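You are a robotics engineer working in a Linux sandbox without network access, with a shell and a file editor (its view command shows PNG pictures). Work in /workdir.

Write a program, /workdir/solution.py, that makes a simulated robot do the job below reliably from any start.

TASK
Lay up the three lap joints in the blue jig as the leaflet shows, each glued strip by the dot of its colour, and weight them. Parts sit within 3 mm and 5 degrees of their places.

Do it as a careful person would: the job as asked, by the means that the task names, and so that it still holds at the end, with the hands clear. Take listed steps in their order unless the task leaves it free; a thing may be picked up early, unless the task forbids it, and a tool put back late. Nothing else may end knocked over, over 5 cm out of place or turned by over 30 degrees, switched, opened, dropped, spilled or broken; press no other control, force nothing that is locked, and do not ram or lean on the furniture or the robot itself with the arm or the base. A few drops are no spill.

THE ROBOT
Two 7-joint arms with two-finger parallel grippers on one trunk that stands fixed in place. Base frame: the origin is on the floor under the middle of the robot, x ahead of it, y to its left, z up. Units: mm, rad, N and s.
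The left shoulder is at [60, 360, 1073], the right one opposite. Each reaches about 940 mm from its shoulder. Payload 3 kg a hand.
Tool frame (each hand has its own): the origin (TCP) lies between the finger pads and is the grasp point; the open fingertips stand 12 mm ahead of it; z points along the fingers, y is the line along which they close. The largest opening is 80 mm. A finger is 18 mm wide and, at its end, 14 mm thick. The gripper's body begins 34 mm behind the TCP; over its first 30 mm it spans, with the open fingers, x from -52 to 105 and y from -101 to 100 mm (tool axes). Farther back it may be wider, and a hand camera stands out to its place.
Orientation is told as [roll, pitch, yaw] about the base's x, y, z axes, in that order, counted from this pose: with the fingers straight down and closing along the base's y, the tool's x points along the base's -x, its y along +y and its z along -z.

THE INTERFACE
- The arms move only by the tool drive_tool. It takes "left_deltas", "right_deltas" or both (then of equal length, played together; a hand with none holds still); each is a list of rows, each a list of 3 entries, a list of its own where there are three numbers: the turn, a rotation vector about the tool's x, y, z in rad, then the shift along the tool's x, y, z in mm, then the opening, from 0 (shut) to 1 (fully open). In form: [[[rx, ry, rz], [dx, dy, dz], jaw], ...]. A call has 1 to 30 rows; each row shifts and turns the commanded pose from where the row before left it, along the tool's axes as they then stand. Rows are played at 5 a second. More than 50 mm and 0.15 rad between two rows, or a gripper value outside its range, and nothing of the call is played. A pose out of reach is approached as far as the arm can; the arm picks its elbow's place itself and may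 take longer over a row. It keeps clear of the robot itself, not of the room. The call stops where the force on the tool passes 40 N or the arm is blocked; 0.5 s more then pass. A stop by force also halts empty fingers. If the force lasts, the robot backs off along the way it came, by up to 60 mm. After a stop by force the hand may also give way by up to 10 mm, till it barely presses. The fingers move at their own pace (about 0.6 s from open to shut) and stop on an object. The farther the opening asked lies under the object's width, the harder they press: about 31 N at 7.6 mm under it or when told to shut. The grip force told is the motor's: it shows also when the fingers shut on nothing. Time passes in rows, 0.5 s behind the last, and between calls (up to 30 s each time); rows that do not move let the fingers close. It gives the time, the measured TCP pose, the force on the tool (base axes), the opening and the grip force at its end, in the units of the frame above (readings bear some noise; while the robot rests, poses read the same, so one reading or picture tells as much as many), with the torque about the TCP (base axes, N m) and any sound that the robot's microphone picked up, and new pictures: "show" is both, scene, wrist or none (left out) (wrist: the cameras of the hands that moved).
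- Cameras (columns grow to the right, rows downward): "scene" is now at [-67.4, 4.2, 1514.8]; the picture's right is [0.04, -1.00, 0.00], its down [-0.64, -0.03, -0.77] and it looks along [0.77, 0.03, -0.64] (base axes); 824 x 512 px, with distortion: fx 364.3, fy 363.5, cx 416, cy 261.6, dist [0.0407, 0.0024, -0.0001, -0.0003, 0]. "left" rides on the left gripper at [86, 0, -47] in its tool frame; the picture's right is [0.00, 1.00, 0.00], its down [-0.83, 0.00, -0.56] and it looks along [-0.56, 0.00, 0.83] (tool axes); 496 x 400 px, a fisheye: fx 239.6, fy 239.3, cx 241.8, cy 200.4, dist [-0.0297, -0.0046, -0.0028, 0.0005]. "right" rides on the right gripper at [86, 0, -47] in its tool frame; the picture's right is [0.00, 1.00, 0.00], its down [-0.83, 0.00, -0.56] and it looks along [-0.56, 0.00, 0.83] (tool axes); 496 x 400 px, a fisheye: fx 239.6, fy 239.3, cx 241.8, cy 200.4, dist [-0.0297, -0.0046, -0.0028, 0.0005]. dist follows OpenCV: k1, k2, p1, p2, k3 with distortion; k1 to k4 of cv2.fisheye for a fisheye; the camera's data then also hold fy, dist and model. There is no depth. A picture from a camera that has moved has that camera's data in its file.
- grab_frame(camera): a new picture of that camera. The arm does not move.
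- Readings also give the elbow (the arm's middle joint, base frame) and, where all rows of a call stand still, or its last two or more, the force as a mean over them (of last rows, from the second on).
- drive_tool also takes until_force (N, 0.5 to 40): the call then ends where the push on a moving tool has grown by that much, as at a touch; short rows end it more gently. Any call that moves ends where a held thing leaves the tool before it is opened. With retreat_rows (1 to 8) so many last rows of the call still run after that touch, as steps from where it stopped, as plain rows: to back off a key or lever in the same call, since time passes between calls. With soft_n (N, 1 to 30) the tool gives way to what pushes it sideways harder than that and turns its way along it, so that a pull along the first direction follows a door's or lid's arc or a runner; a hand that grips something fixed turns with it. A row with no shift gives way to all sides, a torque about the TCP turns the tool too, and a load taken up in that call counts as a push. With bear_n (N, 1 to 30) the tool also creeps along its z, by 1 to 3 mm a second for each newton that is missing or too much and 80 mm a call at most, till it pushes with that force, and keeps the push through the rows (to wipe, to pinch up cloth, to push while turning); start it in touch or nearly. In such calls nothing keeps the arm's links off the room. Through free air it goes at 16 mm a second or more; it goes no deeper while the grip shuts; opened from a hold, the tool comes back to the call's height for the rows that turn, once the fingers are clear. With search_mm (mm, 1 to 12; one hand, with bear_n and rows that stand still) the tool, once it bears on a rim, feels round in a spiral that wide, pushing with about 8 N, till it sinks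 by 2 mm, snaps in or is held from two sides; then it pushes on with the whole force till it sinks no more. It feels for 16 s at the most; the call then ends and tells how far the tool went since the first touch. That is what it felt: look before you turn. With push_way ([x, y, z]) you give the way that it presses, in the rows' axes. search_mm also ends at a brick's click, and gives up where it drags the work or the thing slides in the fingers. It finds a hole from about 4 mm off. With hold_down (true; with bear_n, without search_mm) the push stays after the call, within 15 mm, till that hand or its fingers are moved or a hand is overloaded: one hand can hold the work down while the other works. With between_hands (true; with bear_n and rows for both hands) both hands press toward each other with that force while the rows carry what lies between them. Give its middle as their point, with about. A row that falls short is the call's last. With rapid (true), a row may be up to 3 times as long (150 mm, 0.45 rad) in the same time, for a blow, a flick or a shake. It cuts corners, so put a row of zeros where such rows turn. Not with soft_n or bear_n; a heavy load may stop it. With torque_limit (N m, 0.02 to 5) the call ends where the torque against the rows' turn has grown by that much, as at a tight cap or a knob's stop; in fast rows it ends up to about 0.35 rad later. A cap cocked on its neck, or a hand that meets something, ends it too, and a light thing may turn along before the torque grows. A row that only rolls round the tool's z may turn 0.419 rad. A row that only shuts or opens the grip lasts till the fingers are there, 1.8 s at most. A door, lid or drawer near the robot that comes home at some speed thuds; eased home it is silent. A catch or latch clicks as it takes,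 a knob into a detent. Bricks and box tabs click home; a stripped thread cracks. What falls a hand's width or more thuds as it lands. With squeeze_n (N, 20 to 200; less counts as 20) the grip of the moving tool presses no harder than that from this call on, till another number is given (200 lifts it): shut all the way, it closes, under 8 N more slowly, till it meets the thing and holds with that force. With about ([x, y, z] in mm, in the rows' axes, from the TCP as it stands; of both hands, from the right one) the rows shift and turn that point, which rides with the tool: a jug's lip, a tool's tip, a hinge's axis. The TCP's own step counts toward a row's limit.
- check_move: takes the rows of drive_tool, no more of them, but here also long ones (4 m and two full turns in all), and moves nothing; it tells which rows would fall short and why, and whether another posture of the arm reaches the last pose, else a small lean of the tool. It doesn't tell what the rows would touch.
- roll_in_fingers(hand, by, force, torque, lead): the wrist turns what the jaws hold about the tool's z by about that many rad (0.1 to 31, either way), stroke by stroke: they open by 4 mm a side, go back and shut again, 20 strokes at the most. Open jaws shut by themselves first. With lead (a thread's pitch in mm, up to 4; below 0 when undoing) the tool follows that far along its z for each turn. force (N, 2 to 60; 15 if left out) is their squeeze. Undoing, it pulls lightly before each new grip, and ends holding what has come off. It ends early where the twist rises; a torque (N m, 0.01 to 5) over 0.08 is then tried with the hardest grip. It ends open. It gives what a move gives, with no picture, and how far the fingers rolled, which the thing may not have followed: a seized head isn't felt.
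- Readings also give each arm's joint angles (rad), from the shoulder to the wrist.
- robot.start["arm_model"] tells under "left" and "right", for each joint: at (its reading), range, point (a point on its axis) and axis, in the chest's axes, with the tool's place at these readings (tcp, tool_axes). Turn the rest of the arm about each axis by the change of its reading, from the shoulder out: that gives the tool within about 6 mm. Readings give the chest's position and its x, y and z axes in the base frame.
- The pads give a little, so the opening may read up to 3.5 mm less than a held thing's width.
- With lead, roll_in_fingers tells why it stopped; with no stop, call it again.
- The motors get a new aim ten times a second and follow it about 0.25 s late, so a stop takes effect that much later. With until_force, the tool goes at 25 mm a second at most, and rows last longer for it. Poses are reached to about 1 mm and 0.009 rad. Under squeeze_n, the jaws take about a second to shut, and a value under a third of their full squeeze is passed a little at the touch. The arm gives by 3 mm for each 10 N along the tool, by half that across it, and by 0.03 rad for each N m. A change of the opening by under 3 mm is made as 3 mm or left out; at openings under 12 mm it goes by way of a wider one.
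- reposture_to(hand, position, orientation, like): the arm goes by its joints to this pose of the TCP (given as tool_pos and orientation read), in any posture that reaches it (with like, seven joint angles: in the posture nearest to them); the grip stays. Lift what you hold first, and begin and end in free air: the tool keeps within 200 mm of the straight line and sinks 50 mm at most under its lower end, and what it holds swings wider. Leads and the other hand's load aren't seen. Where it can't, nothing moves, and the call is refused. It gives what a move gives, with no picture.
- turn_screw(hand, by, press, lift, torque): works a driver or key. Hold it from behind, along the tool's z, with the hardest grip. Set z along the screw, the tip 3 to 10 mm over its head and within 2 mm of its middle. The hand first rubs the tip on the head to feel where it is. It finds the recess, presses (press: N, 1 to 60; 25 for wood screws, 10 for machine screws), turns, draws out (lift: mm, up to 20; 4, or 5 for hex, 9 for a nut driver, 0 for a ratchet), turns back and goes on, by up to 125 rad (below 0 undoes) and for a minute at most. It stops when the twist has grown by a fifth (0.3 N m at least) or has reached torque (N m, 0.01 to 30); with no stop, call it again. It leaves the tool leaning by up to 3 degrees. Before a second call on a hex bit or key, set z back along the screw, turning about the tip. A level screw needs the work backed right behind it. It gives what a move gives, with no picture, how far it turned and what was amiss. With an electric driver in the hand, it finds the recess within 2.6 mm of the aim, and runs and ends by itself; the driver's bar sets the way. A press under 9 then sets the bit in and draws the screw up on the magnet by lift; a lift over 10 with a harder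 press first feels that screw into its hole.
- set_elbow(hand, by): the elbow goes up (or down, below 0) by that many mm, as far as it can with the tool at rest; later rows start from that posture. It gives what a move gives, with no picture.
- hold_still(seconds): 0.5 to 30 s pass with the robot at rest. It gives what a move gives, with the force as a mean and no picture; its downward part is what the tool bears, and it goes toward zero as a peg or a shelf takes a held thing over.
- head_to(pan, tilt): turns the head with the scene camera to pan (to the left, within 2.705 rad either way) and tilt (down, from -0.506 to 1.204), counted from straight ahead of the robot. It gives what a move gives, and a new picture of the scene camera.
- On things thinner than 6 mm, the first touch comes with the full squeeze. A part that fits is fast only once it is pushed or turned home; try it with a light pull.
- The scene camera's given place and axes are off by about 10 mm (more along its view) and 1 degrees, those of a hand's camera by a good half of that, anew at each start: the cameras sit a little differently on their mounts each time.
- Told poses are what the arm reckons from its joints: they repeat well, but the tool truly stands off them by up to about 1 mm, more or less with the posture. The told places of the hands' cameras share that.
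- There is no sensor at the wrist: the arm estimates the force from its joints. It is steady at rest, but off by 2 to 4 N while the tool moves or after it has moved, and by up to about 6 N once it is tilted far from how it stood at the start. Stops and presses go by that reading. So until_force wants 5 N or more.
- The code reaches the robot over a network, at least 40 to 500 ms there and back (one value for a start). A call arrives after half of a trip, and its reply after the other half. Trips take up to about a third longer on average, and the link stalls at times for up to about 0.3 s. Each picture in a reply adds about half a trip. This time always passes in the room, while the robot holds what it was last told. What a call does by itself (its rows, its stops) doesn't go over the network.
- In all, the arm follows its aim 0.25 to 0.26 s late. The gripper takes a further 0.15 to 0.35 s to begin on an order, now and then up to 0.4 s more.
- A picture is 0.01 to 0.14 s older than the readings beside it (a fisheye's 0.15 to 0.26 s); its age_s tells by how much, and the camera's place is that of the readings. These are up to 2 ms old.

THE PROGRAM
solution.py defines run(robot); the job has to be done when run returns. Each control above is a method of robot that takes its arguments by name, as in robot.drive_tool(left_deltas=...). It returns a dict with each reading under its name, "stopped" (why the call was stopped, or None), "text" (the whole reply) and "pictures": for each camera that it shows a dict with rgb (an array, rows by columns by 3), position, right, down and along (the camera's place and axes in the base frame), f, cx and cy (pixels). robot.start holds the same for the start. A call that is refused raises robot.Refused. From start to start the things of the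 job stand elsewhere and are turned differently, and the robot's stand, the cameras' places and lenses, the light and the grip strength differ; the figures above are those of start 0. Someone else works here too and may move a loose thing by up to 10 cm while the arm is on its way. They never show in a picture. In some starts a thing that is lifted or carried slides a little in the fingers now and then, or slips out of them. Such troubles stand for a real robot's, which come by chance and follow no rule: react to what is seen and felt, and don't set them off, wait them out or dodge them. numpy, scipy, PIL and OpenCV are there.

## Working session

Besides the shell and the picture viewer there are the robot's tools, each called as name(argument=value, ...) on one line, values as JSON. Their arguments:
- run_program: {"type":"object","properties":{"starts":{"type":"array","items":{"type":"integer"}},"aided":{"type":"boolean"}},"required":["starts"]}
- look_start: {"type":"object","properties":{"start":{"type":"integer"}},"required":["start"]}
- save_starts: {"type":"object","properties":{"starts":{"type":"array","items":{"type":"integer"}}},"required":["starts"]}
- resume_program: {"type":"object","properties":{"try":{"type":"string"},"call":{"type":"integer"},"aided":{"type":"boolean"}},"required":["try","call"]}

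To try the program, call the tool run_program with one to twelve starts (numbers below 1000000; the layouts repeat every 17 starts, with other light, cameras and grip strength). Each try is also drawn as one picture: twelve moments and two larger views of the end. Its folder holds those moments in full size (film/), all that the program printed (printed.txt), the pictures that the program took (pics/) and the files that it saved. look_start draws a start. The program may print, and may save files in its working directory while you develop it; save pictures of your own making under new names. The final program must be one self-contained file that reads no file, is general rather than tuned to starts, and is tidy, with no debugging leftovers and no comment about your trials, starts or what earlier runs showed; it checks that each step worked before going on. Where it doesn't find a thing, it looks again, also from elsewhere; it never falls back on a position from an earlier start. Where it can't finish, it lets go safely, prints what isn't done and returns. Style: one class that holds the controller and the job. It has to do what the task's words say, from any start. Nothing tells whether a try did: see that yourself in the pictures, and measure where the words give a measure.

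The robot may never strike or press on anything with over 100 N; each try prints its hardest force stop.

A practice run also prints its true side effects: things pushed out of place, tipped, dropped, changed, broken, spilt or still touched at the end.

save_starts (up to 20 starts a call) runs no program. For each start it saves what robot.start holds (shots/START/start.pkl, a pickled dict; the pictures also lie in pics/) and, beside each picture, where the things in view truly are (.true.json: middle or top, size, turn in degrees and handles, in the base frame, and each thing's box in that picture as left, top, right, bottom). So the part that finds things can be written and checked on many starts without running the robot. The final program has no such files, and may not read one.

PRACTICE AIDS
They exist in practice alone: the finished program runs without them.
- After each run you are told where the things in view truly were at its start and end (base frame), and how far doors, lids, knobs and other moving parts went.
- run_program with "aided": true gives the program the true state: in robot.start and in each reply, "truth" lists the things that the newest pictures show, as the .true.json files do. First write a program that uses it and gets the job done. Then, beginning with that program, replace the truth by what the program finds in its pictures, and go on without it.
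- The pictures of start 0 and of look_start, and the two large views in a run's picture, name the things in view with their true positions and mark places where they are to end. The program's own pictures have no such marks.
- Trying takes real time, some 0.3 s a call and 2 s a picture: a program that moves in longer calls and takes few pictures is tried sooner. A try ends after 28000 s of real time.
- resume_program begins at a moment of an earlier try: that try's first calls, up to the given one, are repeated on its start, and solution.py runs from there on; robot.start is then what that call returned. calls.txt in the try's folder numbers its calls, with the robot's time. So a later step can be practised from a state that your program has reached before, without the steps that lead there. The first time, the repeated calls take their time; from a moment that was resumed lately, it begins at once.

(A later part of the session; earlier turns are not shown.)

View /workdir/dev/all.png

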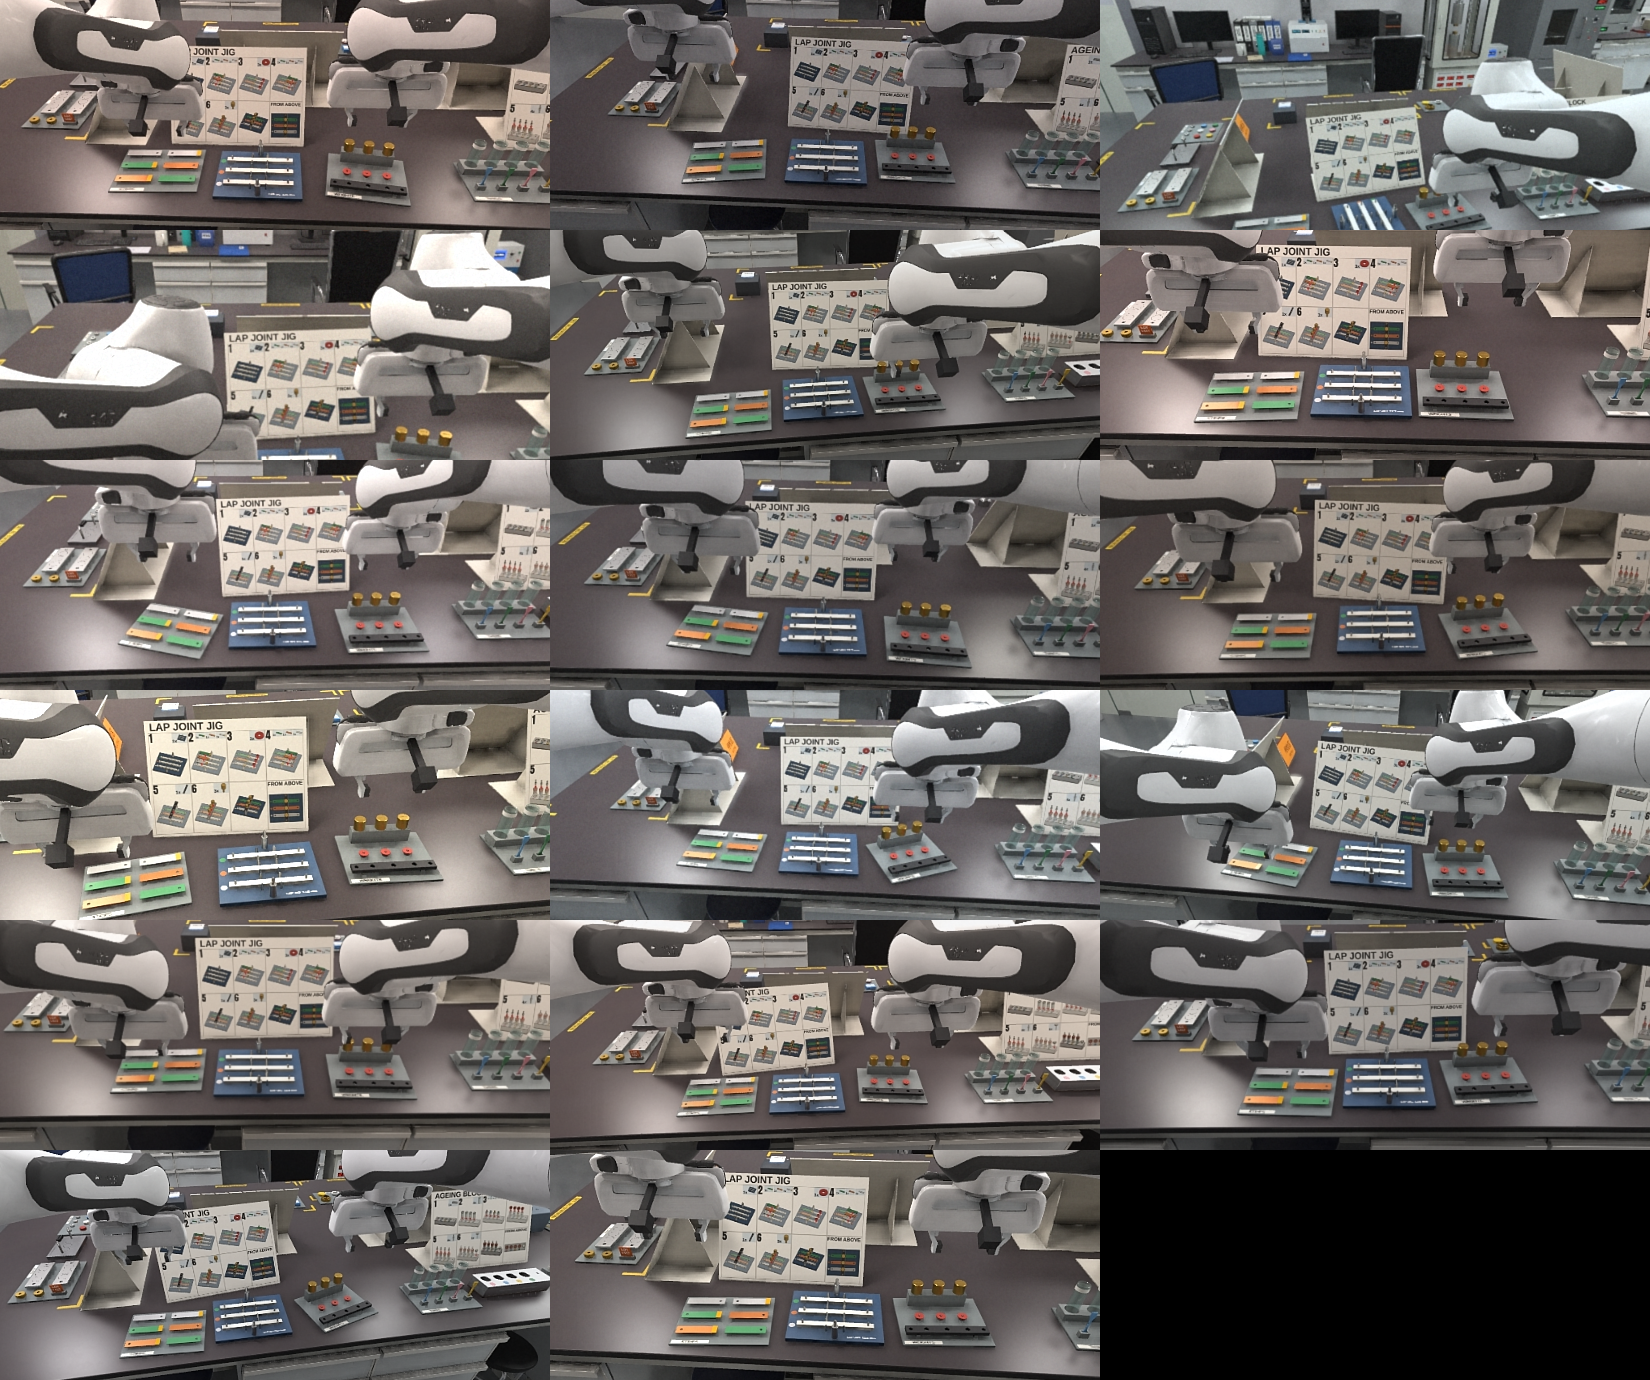

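```bash
cd /workdir; cat > dev/cam.py <<'EOF'
import numpy as np, cv2, json, pickle
from PIL import Image
def load(png):
    p=json.load(open(png.replace('.png','.json')))
    p['rgb']=np.array(Image.open(png).convert('RGB'))
    return p
def axes(p): return np.array([p['right'],p['down'],p['along']],float)
def project(p,P):
    P=np.asarray(P,float); sh=P.shape[:-1]
    c=(P.reshape(-1,3)-np.array(p['position']))@axes(p).T
    d=np.array(p['dist'],float)
    if p['model']=='fisheye':
        r=np.hypot(c[:,0],c[:,1]); th=np.arctan2(r,c[:,2]); t2=th*th
        td=th*(1+t2*(d[0]+t2*(d[1]+t2*(d[2]+t2*d[3]))))
        s=td/np.maximum(r,1e-9); x=c[:,0]*s; y=c[:,1]*s
    else:
        a=c[:,0]/c[:,2]; b=c[:,1]/c[:,2]; r2=a*a+b*b
        k=1+r2*(d[0]+r2*(d[1]+r2*d[4]))
        x=a*k+2*d[2]*a*b+d[3]*(r2+2*a*a); y=b*k+d[2]*(r2+2*b*b)+2*d[3]*a*b
    return np.stack([x*p['f']+p['cx'],y*p['fy']+p['cy']],-1).reshape(sh+(2,))
def rays(p,uv):
    uv=np.asarray(uv,float).reshape(-1,1,2)
    K=np.array([[p['f'],0,p['cx']],[0,p['fy'],p['cy']],[0,0,1]])
    d=np.array(p['dist'],float)
    if p['model']=='fisheye': n=cv2.fisheye.undistortPoints(uv,K,d)
    else: n=cv2.undistortPoints(uv,K,d)
    n=n.reshape(-1,2); v=np.c_[n,np.ones(len(n))]@axes(p)
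    return v/np.linalg.norm(v,axis=1)[:,None]
def onz(p,uv,z):
    v=rays(p,uv); o=np.array(p['position'])
    return o+v*((z-o[2])/v[:,2])[:,None]
def plane(p,o,u,v,w,h,res):
    a=(np.arange(int(w/res))+.5)*res-w/2; b=(np.arange(int(h/res))+.5)*res-h/2
    A,B=np.meshgrid(a,b)
    P=np.array(o,float)+A[...,None]*np.array(u,float)+B[...,None]*np.array(v,float)
    m=project(p,P).astype(np.float32)
    return cv2.remap(p['rgb'],m[...,0],m[...,1],cv2.INTER_CUBIC)
EOF
python3 -c "
import sys; sys.path.insert(0,'dev')
from cam import *
p=load('shots/9/pics/000_scene.png')
im=Image.fromarray(p['rgb']).crop((270,110,500,260)); im.resize((im.width*6,im.height*6),Image.LANCZOS).save('dev/a.png')
print(onz(p,[[299,244],[457,241]],830))
print(rays(p,[[293,130],[458,127]]),p['position'])
"
```

```text
[[ 891.88494461  194.81920456  830.        ]
 [ 853.42902323 -238.7938282   830.        ]]
[[ 0.92186233  0.15776434 -0.35394952]
 [ 0.91028273 -0.2063386  -0.35890072]] [-67.3, -11.8, 1516.5]
```

View /workdir/dev/a.png

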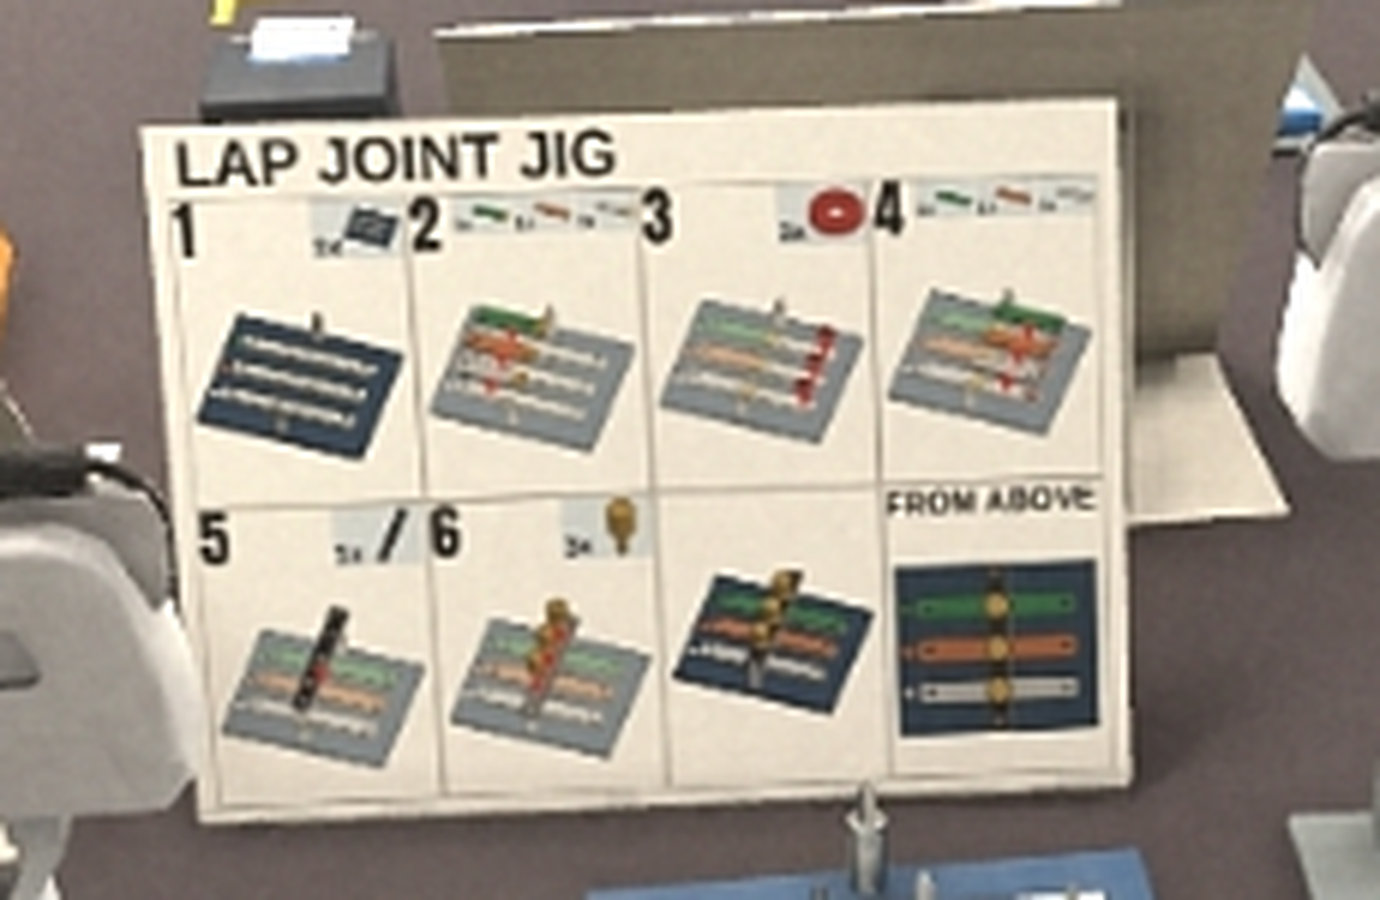

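```bash
cd /workdir; cat > dev/base.py <<'EOF'
import numpy as np, cv2, pickle
from scipy.spatial.transform import Rotation as Rot
R0=np.diag([-1.,1.,-1.])
def ori(r=0,p=0,y=0): return Rot.from_euler('xyz',[r,p,y]).as_matrix()@R0
CAM=np.array([86.,0,-47])
class B:
    def __init__(s,robot):
        s.r=robot; s.last=robot.start; s.jaw={h:min(1,robot.start[h+'_width']/80) for h in ('left','right')}
    def pose(s,h): return np.array(s.last[h+'_tool_pos'],float), ori(*s.last[h+'_orientation'])
    def rows(s,h,p1,R1,jaw=None,step=45,turn=.14):
        p0,Ra=s.pose(h); p1=np.array(p1,float)
        if R1 is None: R1=Ra
        if jaw is not None: s.jaw[h]=jaw
        w=Rot.from_matrix(Ra.T@R1).as_rotvec()
        n=int(max(1,np.ceil(np.linalg.norm(p1-p0)/step),np.ceil(np.linalg.norm(w)/turn)))
        out=[];R=Ra
        for i in range(n):
            out.append([list(map(float,w/n)),list(map(float,R.T@(p1-p0)/n)),float(s.jaw[h])])
            R=R@Rot.from_rotvec(w/n).as_matrix()
        return out
    def go(s,h,p,R=None,jaw=None,step=45,**k):
        rows=s.rows(h,p,R,jaw,step)
        while rows:
            s.last=s.r.drive_tool(**{h+'_deltas':rows[:30]},**k); rows=rows[30:]
            if s.last['stopped']: print('STOP',s.last['stopped']); break
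        q,Rq=s.pose(h)
        print(h,'at',q,s.last[h+'_orientation'],'err',np.round(q-np.array(p),1),'F',s.last[h+'_ft_force'],'w',s.last[h+'_width'],'t',s.last['time_s'])
    def pic(s,h):
        return s.r.grab_frame(camera=h)['pictures'][h]
    def camto(s,h,c,R):
        s.go(h,np.array(c,float)-R@CAM,R); return s.pic(h)
EOF
cat dev/base.py > solution.py; cat >> solution.py <<'EOF'
def run(robot):
    b=B(robot)
    b.go('right',[450,-520,1150],ori())
    # leaflet
    bl=np.array([892,195,830.]); br=np.array([853,-239,830.]); u=(br-bl)/np.linalg.norm(br-bl)
    n0=np.array([u[1],-u[0],0]); n0*=np.sign(-n0[0])
    up=np.cos(.26)*np.array([0,0,1])-np.sin(.26)*n0; n=np.cos(.26)*n0+np.sin(.26)*np.array([0,0,1])
    R=ori(0,-.6,-.09)
    for hgt in (215,105):
        for a in (55,163,272,380):
            c=bl+u*a+up*hgt+n*165
            b.camto('left',c,R)
    print(b.last['text'])
    b.go('left',[650,-100,1050],ori())
    Rd=ori(0,.594,0)
    b.camto('left',[710,-100,1100],Rd)
    b.camto('left',[710,212,1100],Rd)
    b.go('left',[450,400,1150],ori())
    b.camto('right',[733,-397,1100],Rd)
    b.go('right',[450,-520,1150],ori())
    print(robot.head_to(pan=-.1,tilt=.7)['text'])
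EOF
```

```text
(no output)
```

run_program(starts=[9], aided=true)

```text
start 9: the program ran to its end; ended at 42 s after 27 calls; force stops 0; side effects: none; picture: runs/003_start9/film.png
truly, at the start (base frame, mm): bonding jig middle [710.0, -100.0, 864.0], turned -90.0 degrees; glued aluminium strip middle [779.0, 161.0, 847.0], turned -83.0 degrees; spacer disc middle [740.0, -342.0, 847.0], turned -93.0 degrees; plain aluminium strip middle [763.0, 280.0, 847.0], turned -83.0 degrees; plunger weight middle [806.0, -346.0, 873.0], turned -93.0 degrees; glued copper strip middle [648.0, 265.0, 847.0], turned -83.0 degrees; spacer disc middle [737.0, -397.0, 847.0], turned -93.0 degrees; plain copper strip middle [721.0, 153.0, 847.0], turned -83.0 degrees; plunger weight middle [803.0, -401.0, 873.0], turned -93.0 degrees; glued laminate strip middle [705.0, 272.0, 847.0], turned -83.0 degrees; spacer disc middle [734.0, -452.0, 847.0], turned -93.0 degrees; plain laminate strip middle [663.0, 146.0, 847.0], turned -83.0 degrees; plunger weight middle [800.0, -456.0, 873.0], turned -93.0 degrees; guide bar middle [677.0, -394.0, 851.0], turned -93.0 degrees; parts board middle [707.0, 212.0, 838.0], turned -83.0 degrees; parts board middle [733.0, -397.0, 853.0], turned -93.0 degrees
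truly, at the end (base frame, mm): bonding jig middle [710.0, -100.0, 864.0], turned -90.0 degrees; glued aluminium strip middle [779.0, 161.0, 847.0], turned -83.0 degrees; spacer disc middle [740.0, -342.0, 847.0], turned -93.0 degrees; plain aluminium strip middle [763.0, 280.0, 847.0], turned -83.0 degrees; plunger weight middle [806.0, -346.0, 873.0], turned -93.0 degrees; glued copper strip middle [648.0, 265.0, 847.0], turned -83.0 degrees; spacer disc middle [737.0, -397.0, 847.0], turned -93.0 degrees; plain copper strip middle [721.0, 153.0, 847.0], turned -83.0 degrees; plunger weight middle [803.0, -401.0, 873.0], turned -93.0 degrees; glued laminate strip middle [705.0, 272.0, 847.0], turned -83.0 degrees; spacer disc middle [734.0, -452.0, 847.0], turned -93.0 degrees; plain laminate strip middle [663.0, 146.0, 847.0], turned -83.0 degrees; plunger weight middle [800.0, -456.0, 873.0], turned -93.0 degrees; guide bar middle [677.0, -394.0, 851.0], turned -93.0 degrees; small dumbbell middle [675.0, -699.0, 875.0], turned -90.0 degrees; small dumbbell middle [675.0, -753.0, 875.0], turned -90.0 degrees
] err [0.3 0.4 0.3] F [1.7, 0.4, 2.0] w 80.0 t 19.1
left at [ 829.3 -104.4  984.2] [-0.002, -0.602, -0.091] err [ 6.1 76.   0.5] F [1.6, 1.3, 2.1] w 80.0 t 21.4
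time_s: 21.4
left_tool_pos: [829.3, -104.4, 984.2]
left_orientation: [-0.002, -0.602, -0.091]
left_ft_force: [1.6, 1.3, 2.1]
left_wrist_torque: [0.03, 0.3, -0.23]
left_width: 80.0
left_grasp_force: 0.0
left_joint angles: [0.593, 1.269, -0.037, 0.447, -0.304, 0.908, 0.625]
left_elbow: [332.2, 179.9, 1087.8]
left hand out of reach, approached as far as the arm can: row 1 (row 1: the arm is stretched; short by 5.0 mm and 0.0 rad)
right_tool_pos: [450.9, -519.0, 1149.7]
right_orientation: [0.0, 0.0, 0.0]
right_ft_force: [-0.5, -0.4, -1.5]
right_wrist_torque: [0.15, -0.03, -0.14]
right_width: 80.0
right_grasp_force: 0.0
right_joint angles: [-0.127, -0.443, -0.222, 2.309, -0.098, 1.267, -0.298]
right_elbow: [-5.0, -370.0, 1393.0]
left joints allow a turn about the tool's z of: [4.363, -1.396]
chest position: [0.2, 0.0, 1073.2]
chest axes: [[1.0, 0.0, 0.0], [0.0, 1.0, -0.0001], [0.0, 0.0001, 1.0]]
head pan, tilt: [-0.12, 0.679]
left at [ 649.8  -98.6 1049.5] [0.003, -0.002, -0.003] err [-0.2  1.4 -0.5] F [1.3, -0.8, 0.7] w 80.0 t 25.2
left at [ 670.8  -98.3 1041.9] [0.0, 0.117, -0.005] err [-84.2   1.7  29. ] F [0.3, -0.3, 0.5] w 80.0 t 27.0
left at [ 705.6   38.7 1027.4] [-0.002, 0.326, -0.002] err [ -49.4 -173.3   14.5] F [0.6, -0.4, -0.3] w 80.0 t 29.4
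left at [ 449.1  399.1 1150.9] [0.0, -0.002, 0.0] err [-0.9 -0.9  0.9] F [1.1, -0.9, 0.7] w 80.0 t 33.8
right at [ 729.6 -413.7 1032.9] [-0.005, 0.508, -0.005] err [-48.4 -16.7  20. ] F [0.4, -2.9, -1.1] w 80.0 t 36.8
right at [ 449.2 -522.5 1149.3] [0.004, -0.005, 0.005] err [-0.8 -2.5 -0.7] F [-0.3, -1.3, 0.0] w 80.0 t 40.5
time_s: 41.9
left_tool_pos: [449.0, 398.5, 1150.9]
left_orientation: [0.004, 0.0, 0.0]
left_ft_force: [1.2, -0.5, 0.7]
left_wrist_torque: [0.24, 0.21, 0.12]
left_width: 80.0
left_grasp_force: 0.1
left_joint angles: [0.026, -0.532, -0.103, 2.386, -0.058, 1.286, -0.047]
left_elbow: [-28.9, 371.1, 1387.0]
right_tool_pos: [450.4, -522.1, 1149.1]
right_orientation: [0.004, -0.004, 0.005]
right_ft_force: [-0.8, -0.4, -1.0]
right_wrist_torque: [0.02, -0.06, 0.04]
right_width: 80.0
right_grasp_force: 0.1
right_joint angles: [-0.138, -0.442, -0.222, 2.309, -0.094, 1.264, -0.316]
right_elbow: [-4.1, -369.0, 1393.0]
chest position: [0.2, 0.0, 1073.2]
chest axes: [[1.0, 0.0, 0.0], [0.0, 1.0, 0.0], [0.0, 0.0, 1.0]]
head pan, tilt: [-0.101, 0.7]
```

```bash
cd /workdir; ls runs/003_start9 runs/003_start9/pics; head -20 runs/003_start9/printed.txt; python3 -c "
import sys,glob; sys.path.insert(0,'dev')
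from cam import *
fs=sorted(glob.glob('runs/003_start9/pics/*_left.png'))
fs=[f for f in fs if '000_' not in f]
print(fs)
o=Image.new('RGB',(496*4,400*2))
for i,f in enumerate(fs[:8]): o.paste(Image.open(f).rotate(180),((i%4)*496,(i//4)*400))
o.save('dev/a.png')
"
```

```text
runs/003_start9:
calls.txt
film
film.png
pics
printed.txt
solution.py

runs/003_start9/pics:
000_left.json
000_left.png
000_right.json
000_right.png
000_scene.json
000_scene.png
004_left.json
004_left.png
006_left.json
006_left.png
008_left.json
008_left.png
011_left.json
011_left.png
013_left.json
013_left.png
016_left.json
016_left.png
018_left.json
018_left.png
020_left.json
020_left.png
024_left.json
024_left.png
026_left.json
026_left.png
030_right.json
030_right.png
033_scene.json
033_scene.png
right at [ 450.9 -519.4 1149.9] [0.0, 0.0, 0.0] err [ 0.9  0.6 -0.1] F [-0.7, -1.1, -0.7] w 80.0 t 2.7
left at [ 879.9  140.8 1089.8] [-0.003, -0.599, -0.086] err [-0.5  0.  -0.2] F [2.1, 0.2, 2.1] w 80.0 t 5.5
left at [ 871.2   33.8 1090.6] [-0.002, -0.602, -0.086] err [0.4 0.6 0.6] F [2.3, 1.5, 2.3] w 80.0 t 7.6
left at [ 865.7  -16.2 1089.8] [0.003, -0.602, -0.093] err [ 4.7 59.1 -0.2] F [1.8, 0.5, 2.3] w 80.0 t 9.5
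left at [ 864.1  -18.9 1088.9] [0.005, -0.601, -0.092] err [ 12.8 164.   -1.1] F [1.3, 0.6, 2.4] w 80.0 t 11.4
left at [852.5 142.2 982.7] [-0.007, -0.602, -0.087] err [ 0.2 -1.1 -1. ] F [1.7, 0.6, 2.5] w 80.0 t 14.9
left at [842.8  35.9 984.2] [0.004, -0.597, -0.091] err [0.2 0.2 0.5] F [1.5, 1.0, 2.1] w 80.0 t 17.0
left at [833.1 -72.4 984. ] [0.003, -0.599, -0.089] err [0.3 0.4 0.3] F [1.7, 0.4, 2.0] w 80.0 t 19.1
left at [ 829.3 -104.4  984.2] [-0.002, -0.602, -0.091] err [ 6.1 76.   0.5] F [1.6, 1.3, 2.1] w 80.0 t 21.4
time_s: 21.4
left_tool_pos: [829.3, -104.4, 984.2]
left_orientation: [-0.002, -0.602, -0.091]
left_ft_force: [1.6, 1.3, 2.1]
left_wrist_torque: [0.03, 0.3, -0.23]
left_width: 80.0
left_grasp_force: 0.0
left_joint angles: [0.593, 1.269, -0.037, 0.447, -0.304, 0.908, 0.625]
left_elbow: [332.2, 179.9, 1087.8]
left hand out of reach, approached as far as the arm can: row 1 (row 1: the arm is stretched; short by 5.0 mm and 0.0 rad)
right_tool_pos: [450.9, -519.0, 1149.7]
['runs/003_start9/pics/004_left.png', 'runs/003_start9/pics/006_left.png', 'runs/003_start9/pics/008_left.png', 'runs/003_start9/pics/011_left.png', 'runs/003_start9/pics/013_left.png', 'runs/003_start9/pics/016_left.png', 'runs/003_start9/pics/018_left.png', 'runs/003_start9/pics/020_left.png', 'runs/003_start9/pics/024_left.png', 'runs/003_start9/pics/026_left.png']
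```

View /workdir/dev/a.png

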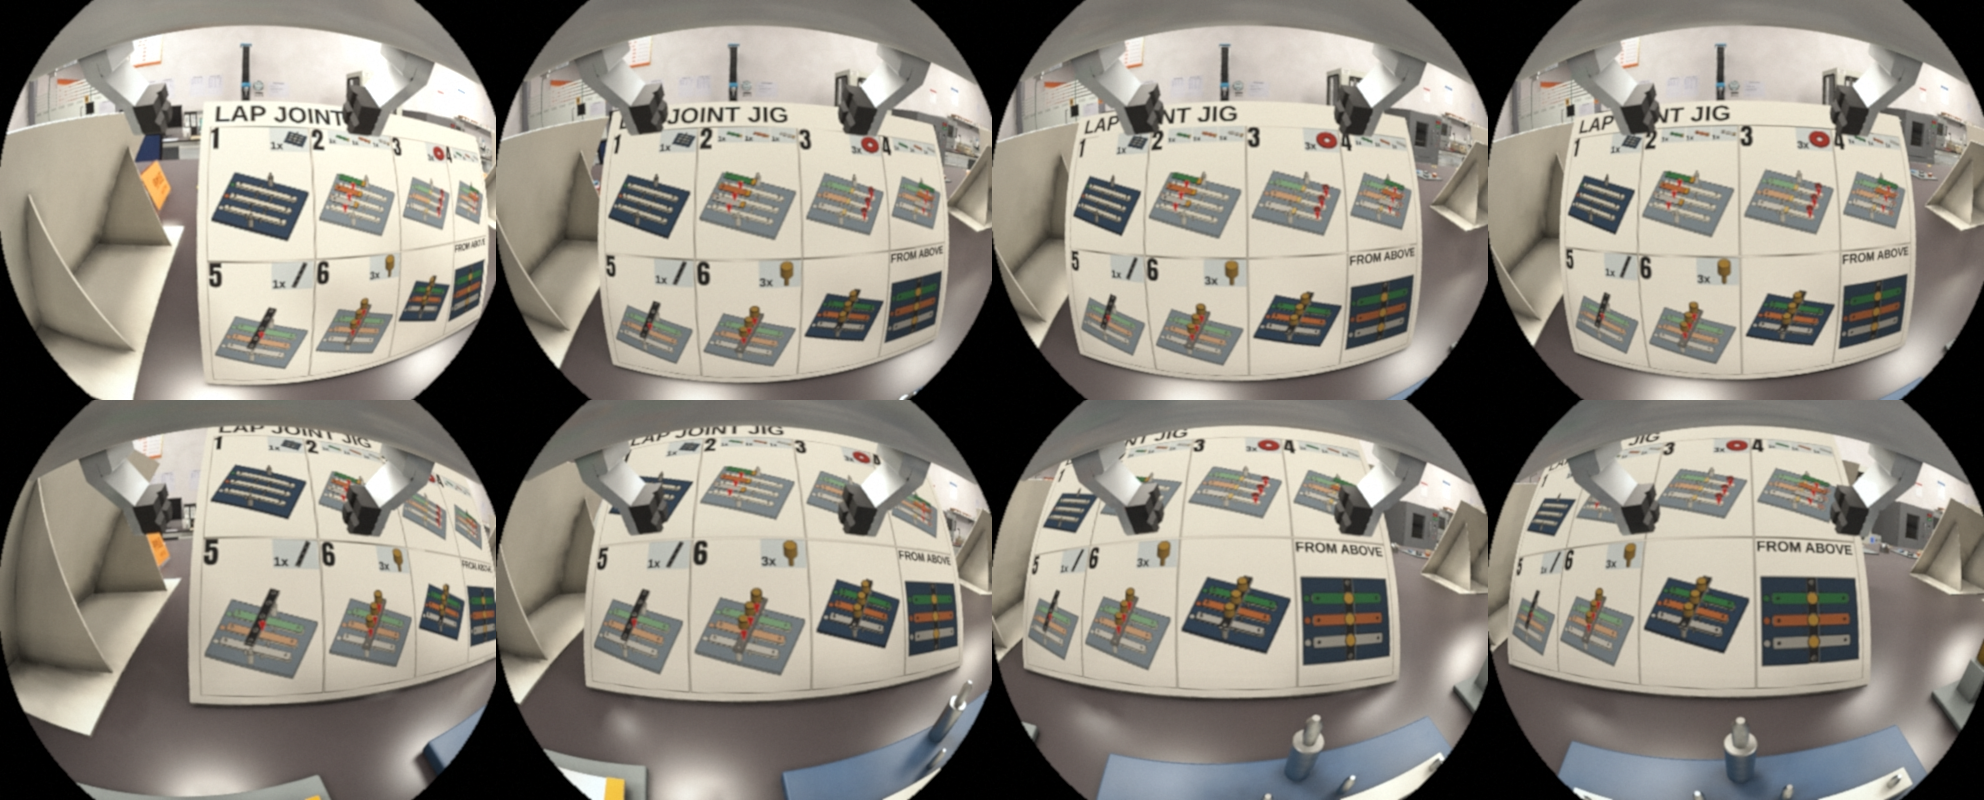

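```bash
cd /workdir; python3 -c "
import sys,glob; sys.path.insert(0,'dev')
from cam import *
d='runs/003_start9/pics/%03d_left.png'
L=[(4,(205,120,325,260)),(6,(190,120,310,260)),(8,(240,120,360,260)),(8,(330,120,450,260)),(13,(195,135,325,290)),(16,(185,135,315,290)),(18,(180,135,310,290)),(20,(260,135,390,290))]
o=Image.new('RGB',(500*4,590*2))
for i,(k,b) in enumerate(L): o.paste(Image.open(d%k).rotate(180).crop(b).resize((500,590),Image.LANCZOS),((i%4)*500,(i//4)*590))
o.save('dev/a.png')
o=Image.new('RGB',(992*2,800*2))
for i,f in enumerate(['024_left','026_left','030_right']): o.paste(Image.open('runs/003_start9/pics/'+f+'.png').rotate(180).resize((992,800),Image.LANCZOS),((i%2)*992,(i//2)*800))
o.paste(Image.open('runs/003_start9/pics/033_scene.png').crop((250,150,580,400)).resize((990,750),Image.LANCZOS),(992,800))
o.save('dev/b.png')
"
```

```text
(no output)
```

View /workdir/dev/a.png

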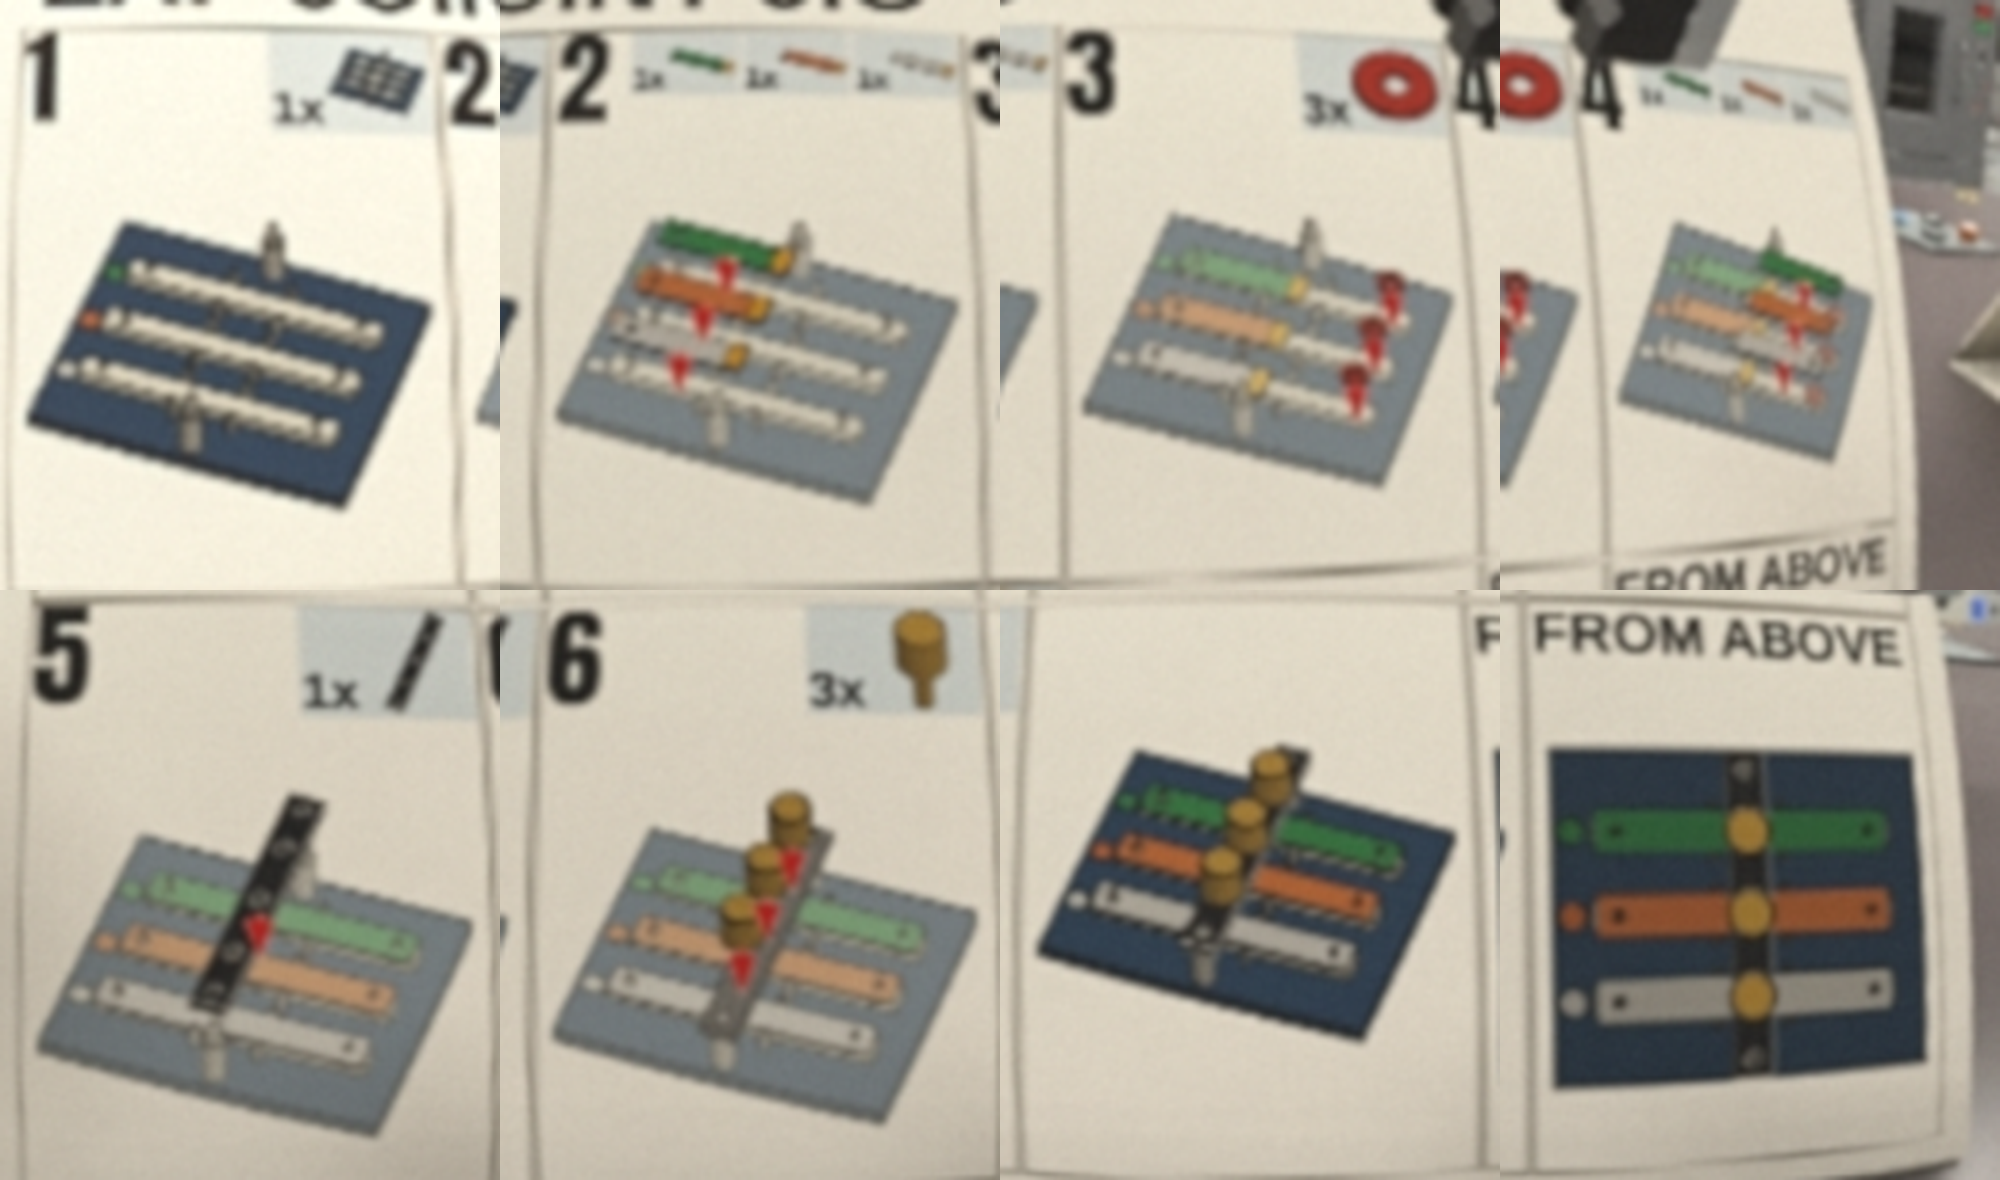

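View /workdir/dev/b.png

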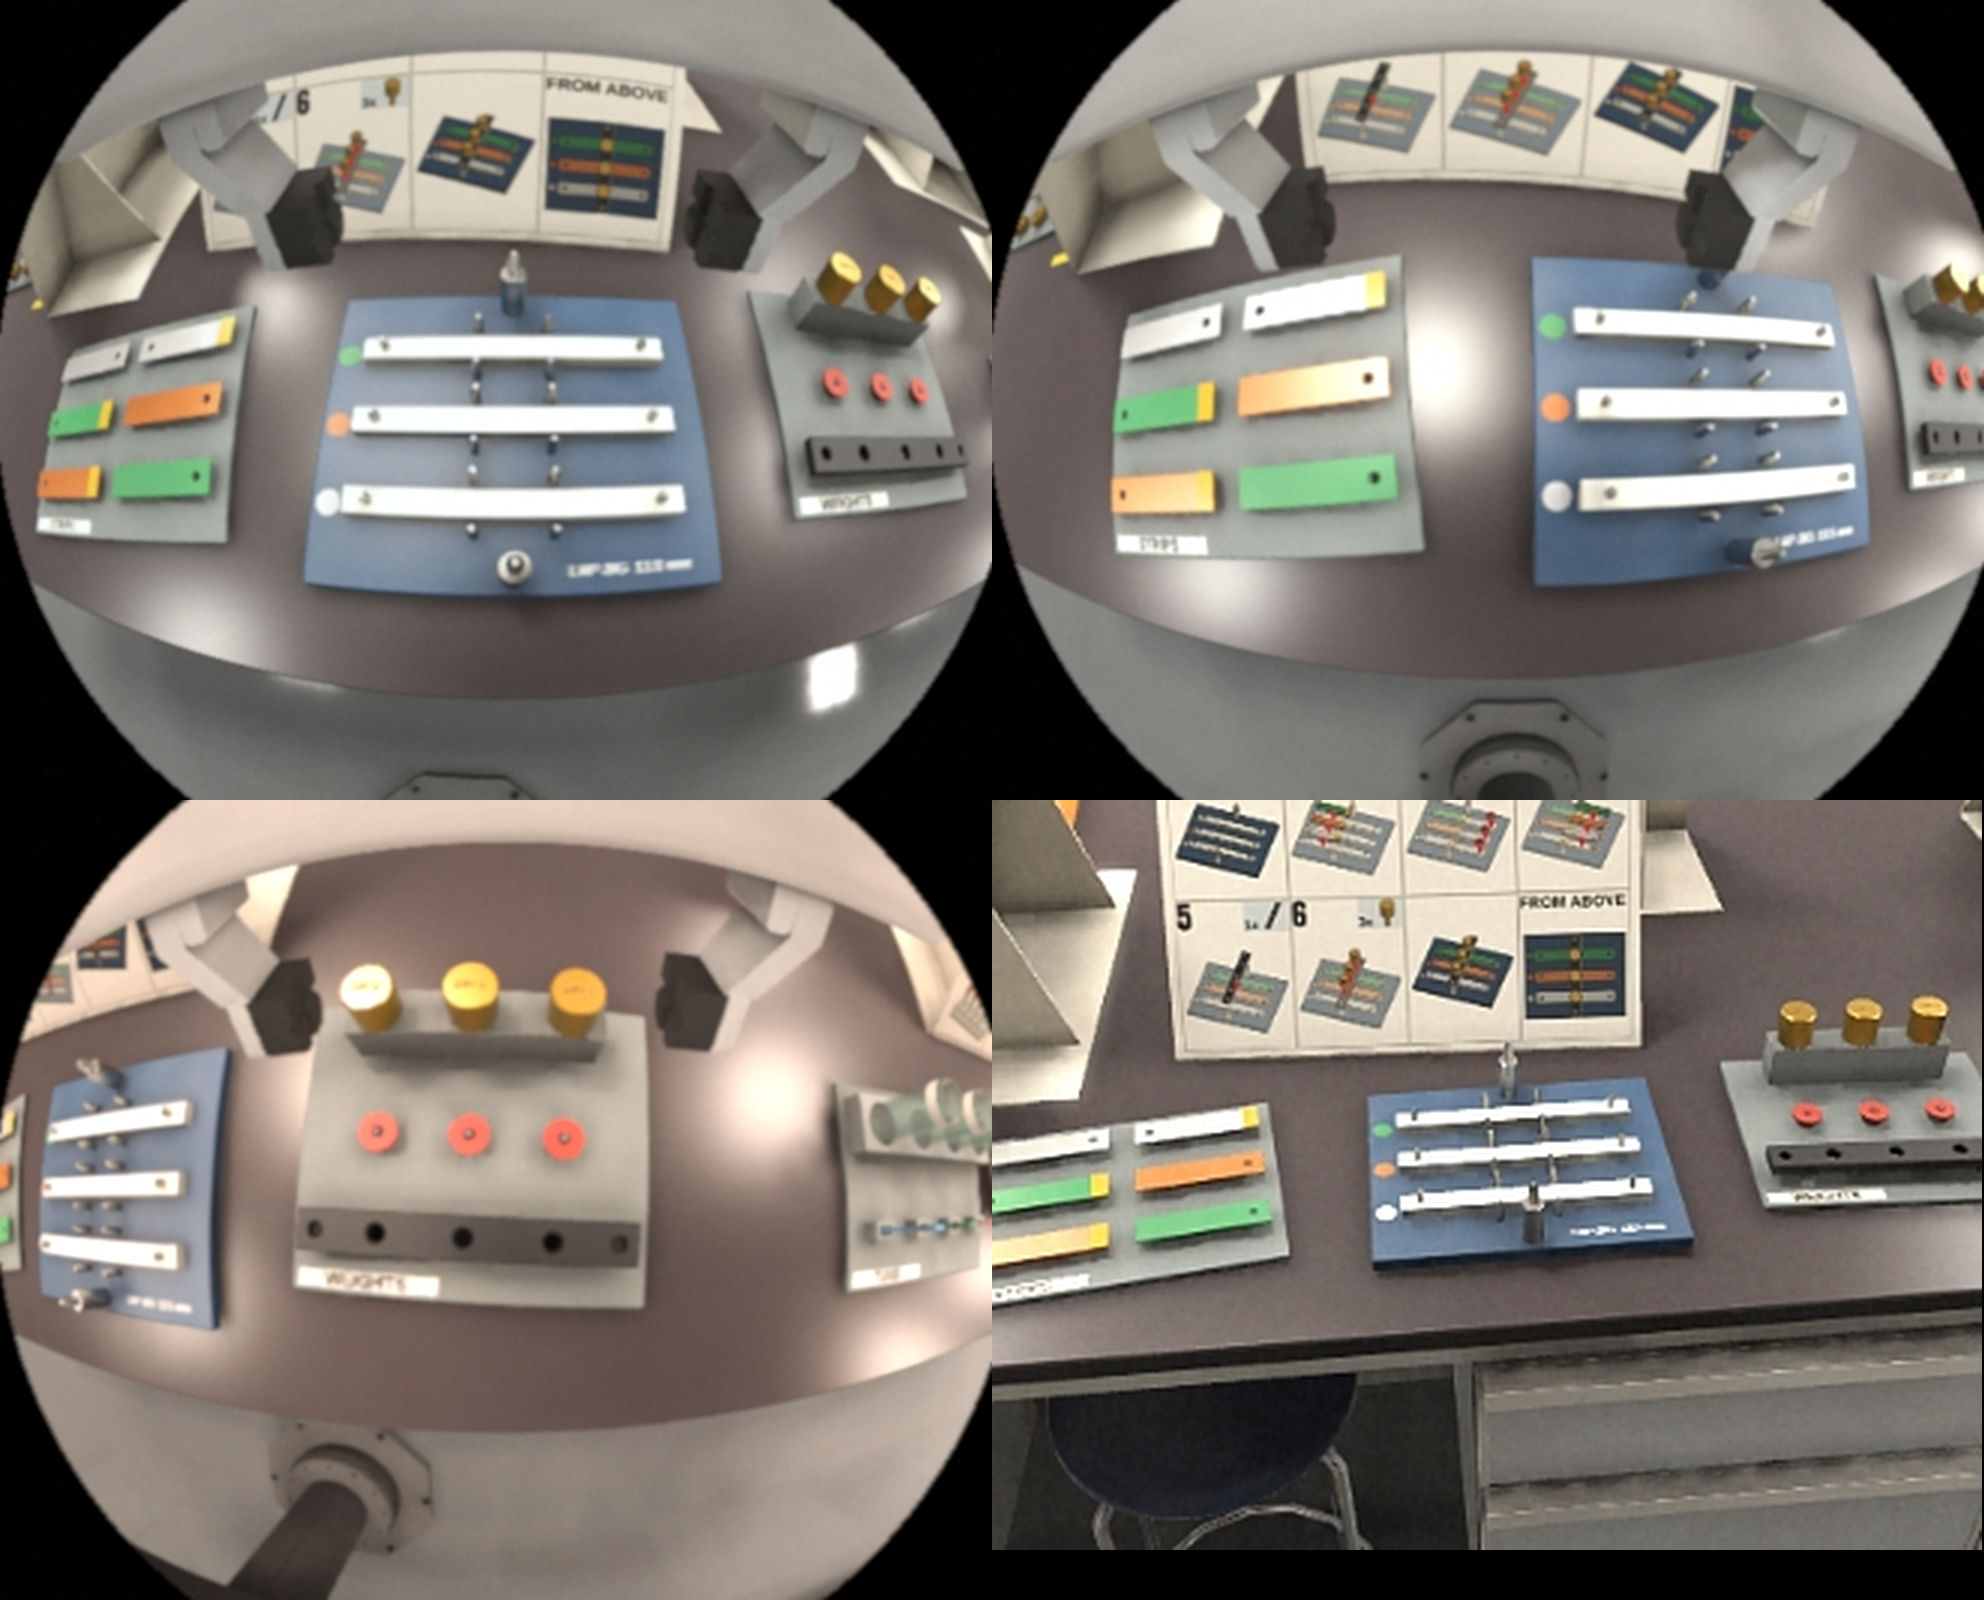

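```bash
cd /workdir; cat dev/base.py > solution.py; cat >> solution.py <<'EOF'
def run(robot):
    b=B(robot); log=[]
    def shot(h,tag):
        r=robot.grab_frame(camera=h)
        log.append(dict(tag=tag,hand=h,pos=r[h+'_tool_pos'],ori=r[h+'_orientation'],q=r[h+'_joint angles'],w=r[h+'_width'],pic=r['pictures'][h]))
    def at(h,p,y=0,pt=0,r=0,tag='jig',jaw=None):
        b.go(h,p,Rot.from_euler('z',y).as_matrix()@ori(r,pt,0),jaw); shot(h,tag)
    b.go('right',[450,-450,1150],ori())
    L='left'
    at(L,[650,0,1000]); at(L,[700,0,960],0,.2); at(L,[640,0,930],0,0); at(L,[640,70,930],0,0); at(L,[640,-70,930],0,0)
    at(L,[600,0,900],0,-.15)
    at(L,[700,0,960],-1.57,.3); at(L,[700,60,930],-1.57,0); at(L,[655,70,900],-1.57,0);at(L,[710,70,900],-1.57,0);at(L,[760,70,900],-1.57,0)
    at(L,[710,70,940],-1.57,0); at(L,[690,-40,940],-1.57,0)
    at(L,[690,0,960],-2.6,0)
    at(L,[690,0,960],1.2,0)
    at(L,[680,300,980],0,.1,tag='strips'); at(L,[610,240,900],-.14,0,tag='strips'); at(L,[580,300,870],-.14,0,tag='strips')
    at(L,[580,300,930],-.14,0,tag='strips')
    at(L,[710,241,900],-1.71,0,tag='strips');at(L,[725,359,900],-1.71,0,tag='strips');at(L,[725,440,875],-1.71,0,tag='strips')
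    at(L,[725,440,950],-1.71,0,tag='strips')
    b.go(L,[520,200,1100],ori())
    R='right'
    at(R,[660,-290,1000],0,.1,tag='hw'); at(R,[680,-290,940],0,.1,tag='hw'); at(R,[600,-290,900],0,0,tag='hw');at(R,[560,-290,870],0,0,tag='hw')
    at(R,[560,-290,960],0,0,tag='hw')
    at(R,[680,-380,950],1.48,0,tag='hw');at(R,[680,-440,880],1.48,0,tag='hw');at(R,[680,-400,980],1.48,0,tag='hw')
    at(R,[700,0,960],1.57,.3); at(R,[700,-60,930],1.57,0); at(R,[655,-70,900],1.57,0);at(R,[710,-70,900],1.57,0);at(R,[710,-70,960],1.57,0)
    at(R,[650,0,1000]); at(R,[640,0,930],0,0); at(R,[640,-70,930],0,0)
    # look at the other hand
    b.go(R,[520,-200,1050],ori())
    b.go(L,[520,150,1050],ori(),jaw=.32)
    at(R,[520,-120,1080],1.57,-.9,tag='hand')
    log[-1]['other']=(b.last['left_tool_pos'],b.last['left_orientation'])
    b.go(L,[520,150,1050],ori(0,0,-1.57)); shot(R,'hand')
    log[-1]['other']=(b.last['left_tool_pos'],b.last['left_orientation'])
    b.go(L,[520,60,1050],ori(0,0,-3.14),jaw=.32);
    b.go(L,[520,150,1050],ori(0,0,-3.14),jaw=.32); shot(R,'hand')
    log[-1]['other']=(b.last['left_tool_pos'],b.last['left_orientation'])
    pickle.dump(log,open('log.pkl','wb'))
EOF
sed -i '/520,60,1050/d' solution.py
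```

```text
(no output)
```

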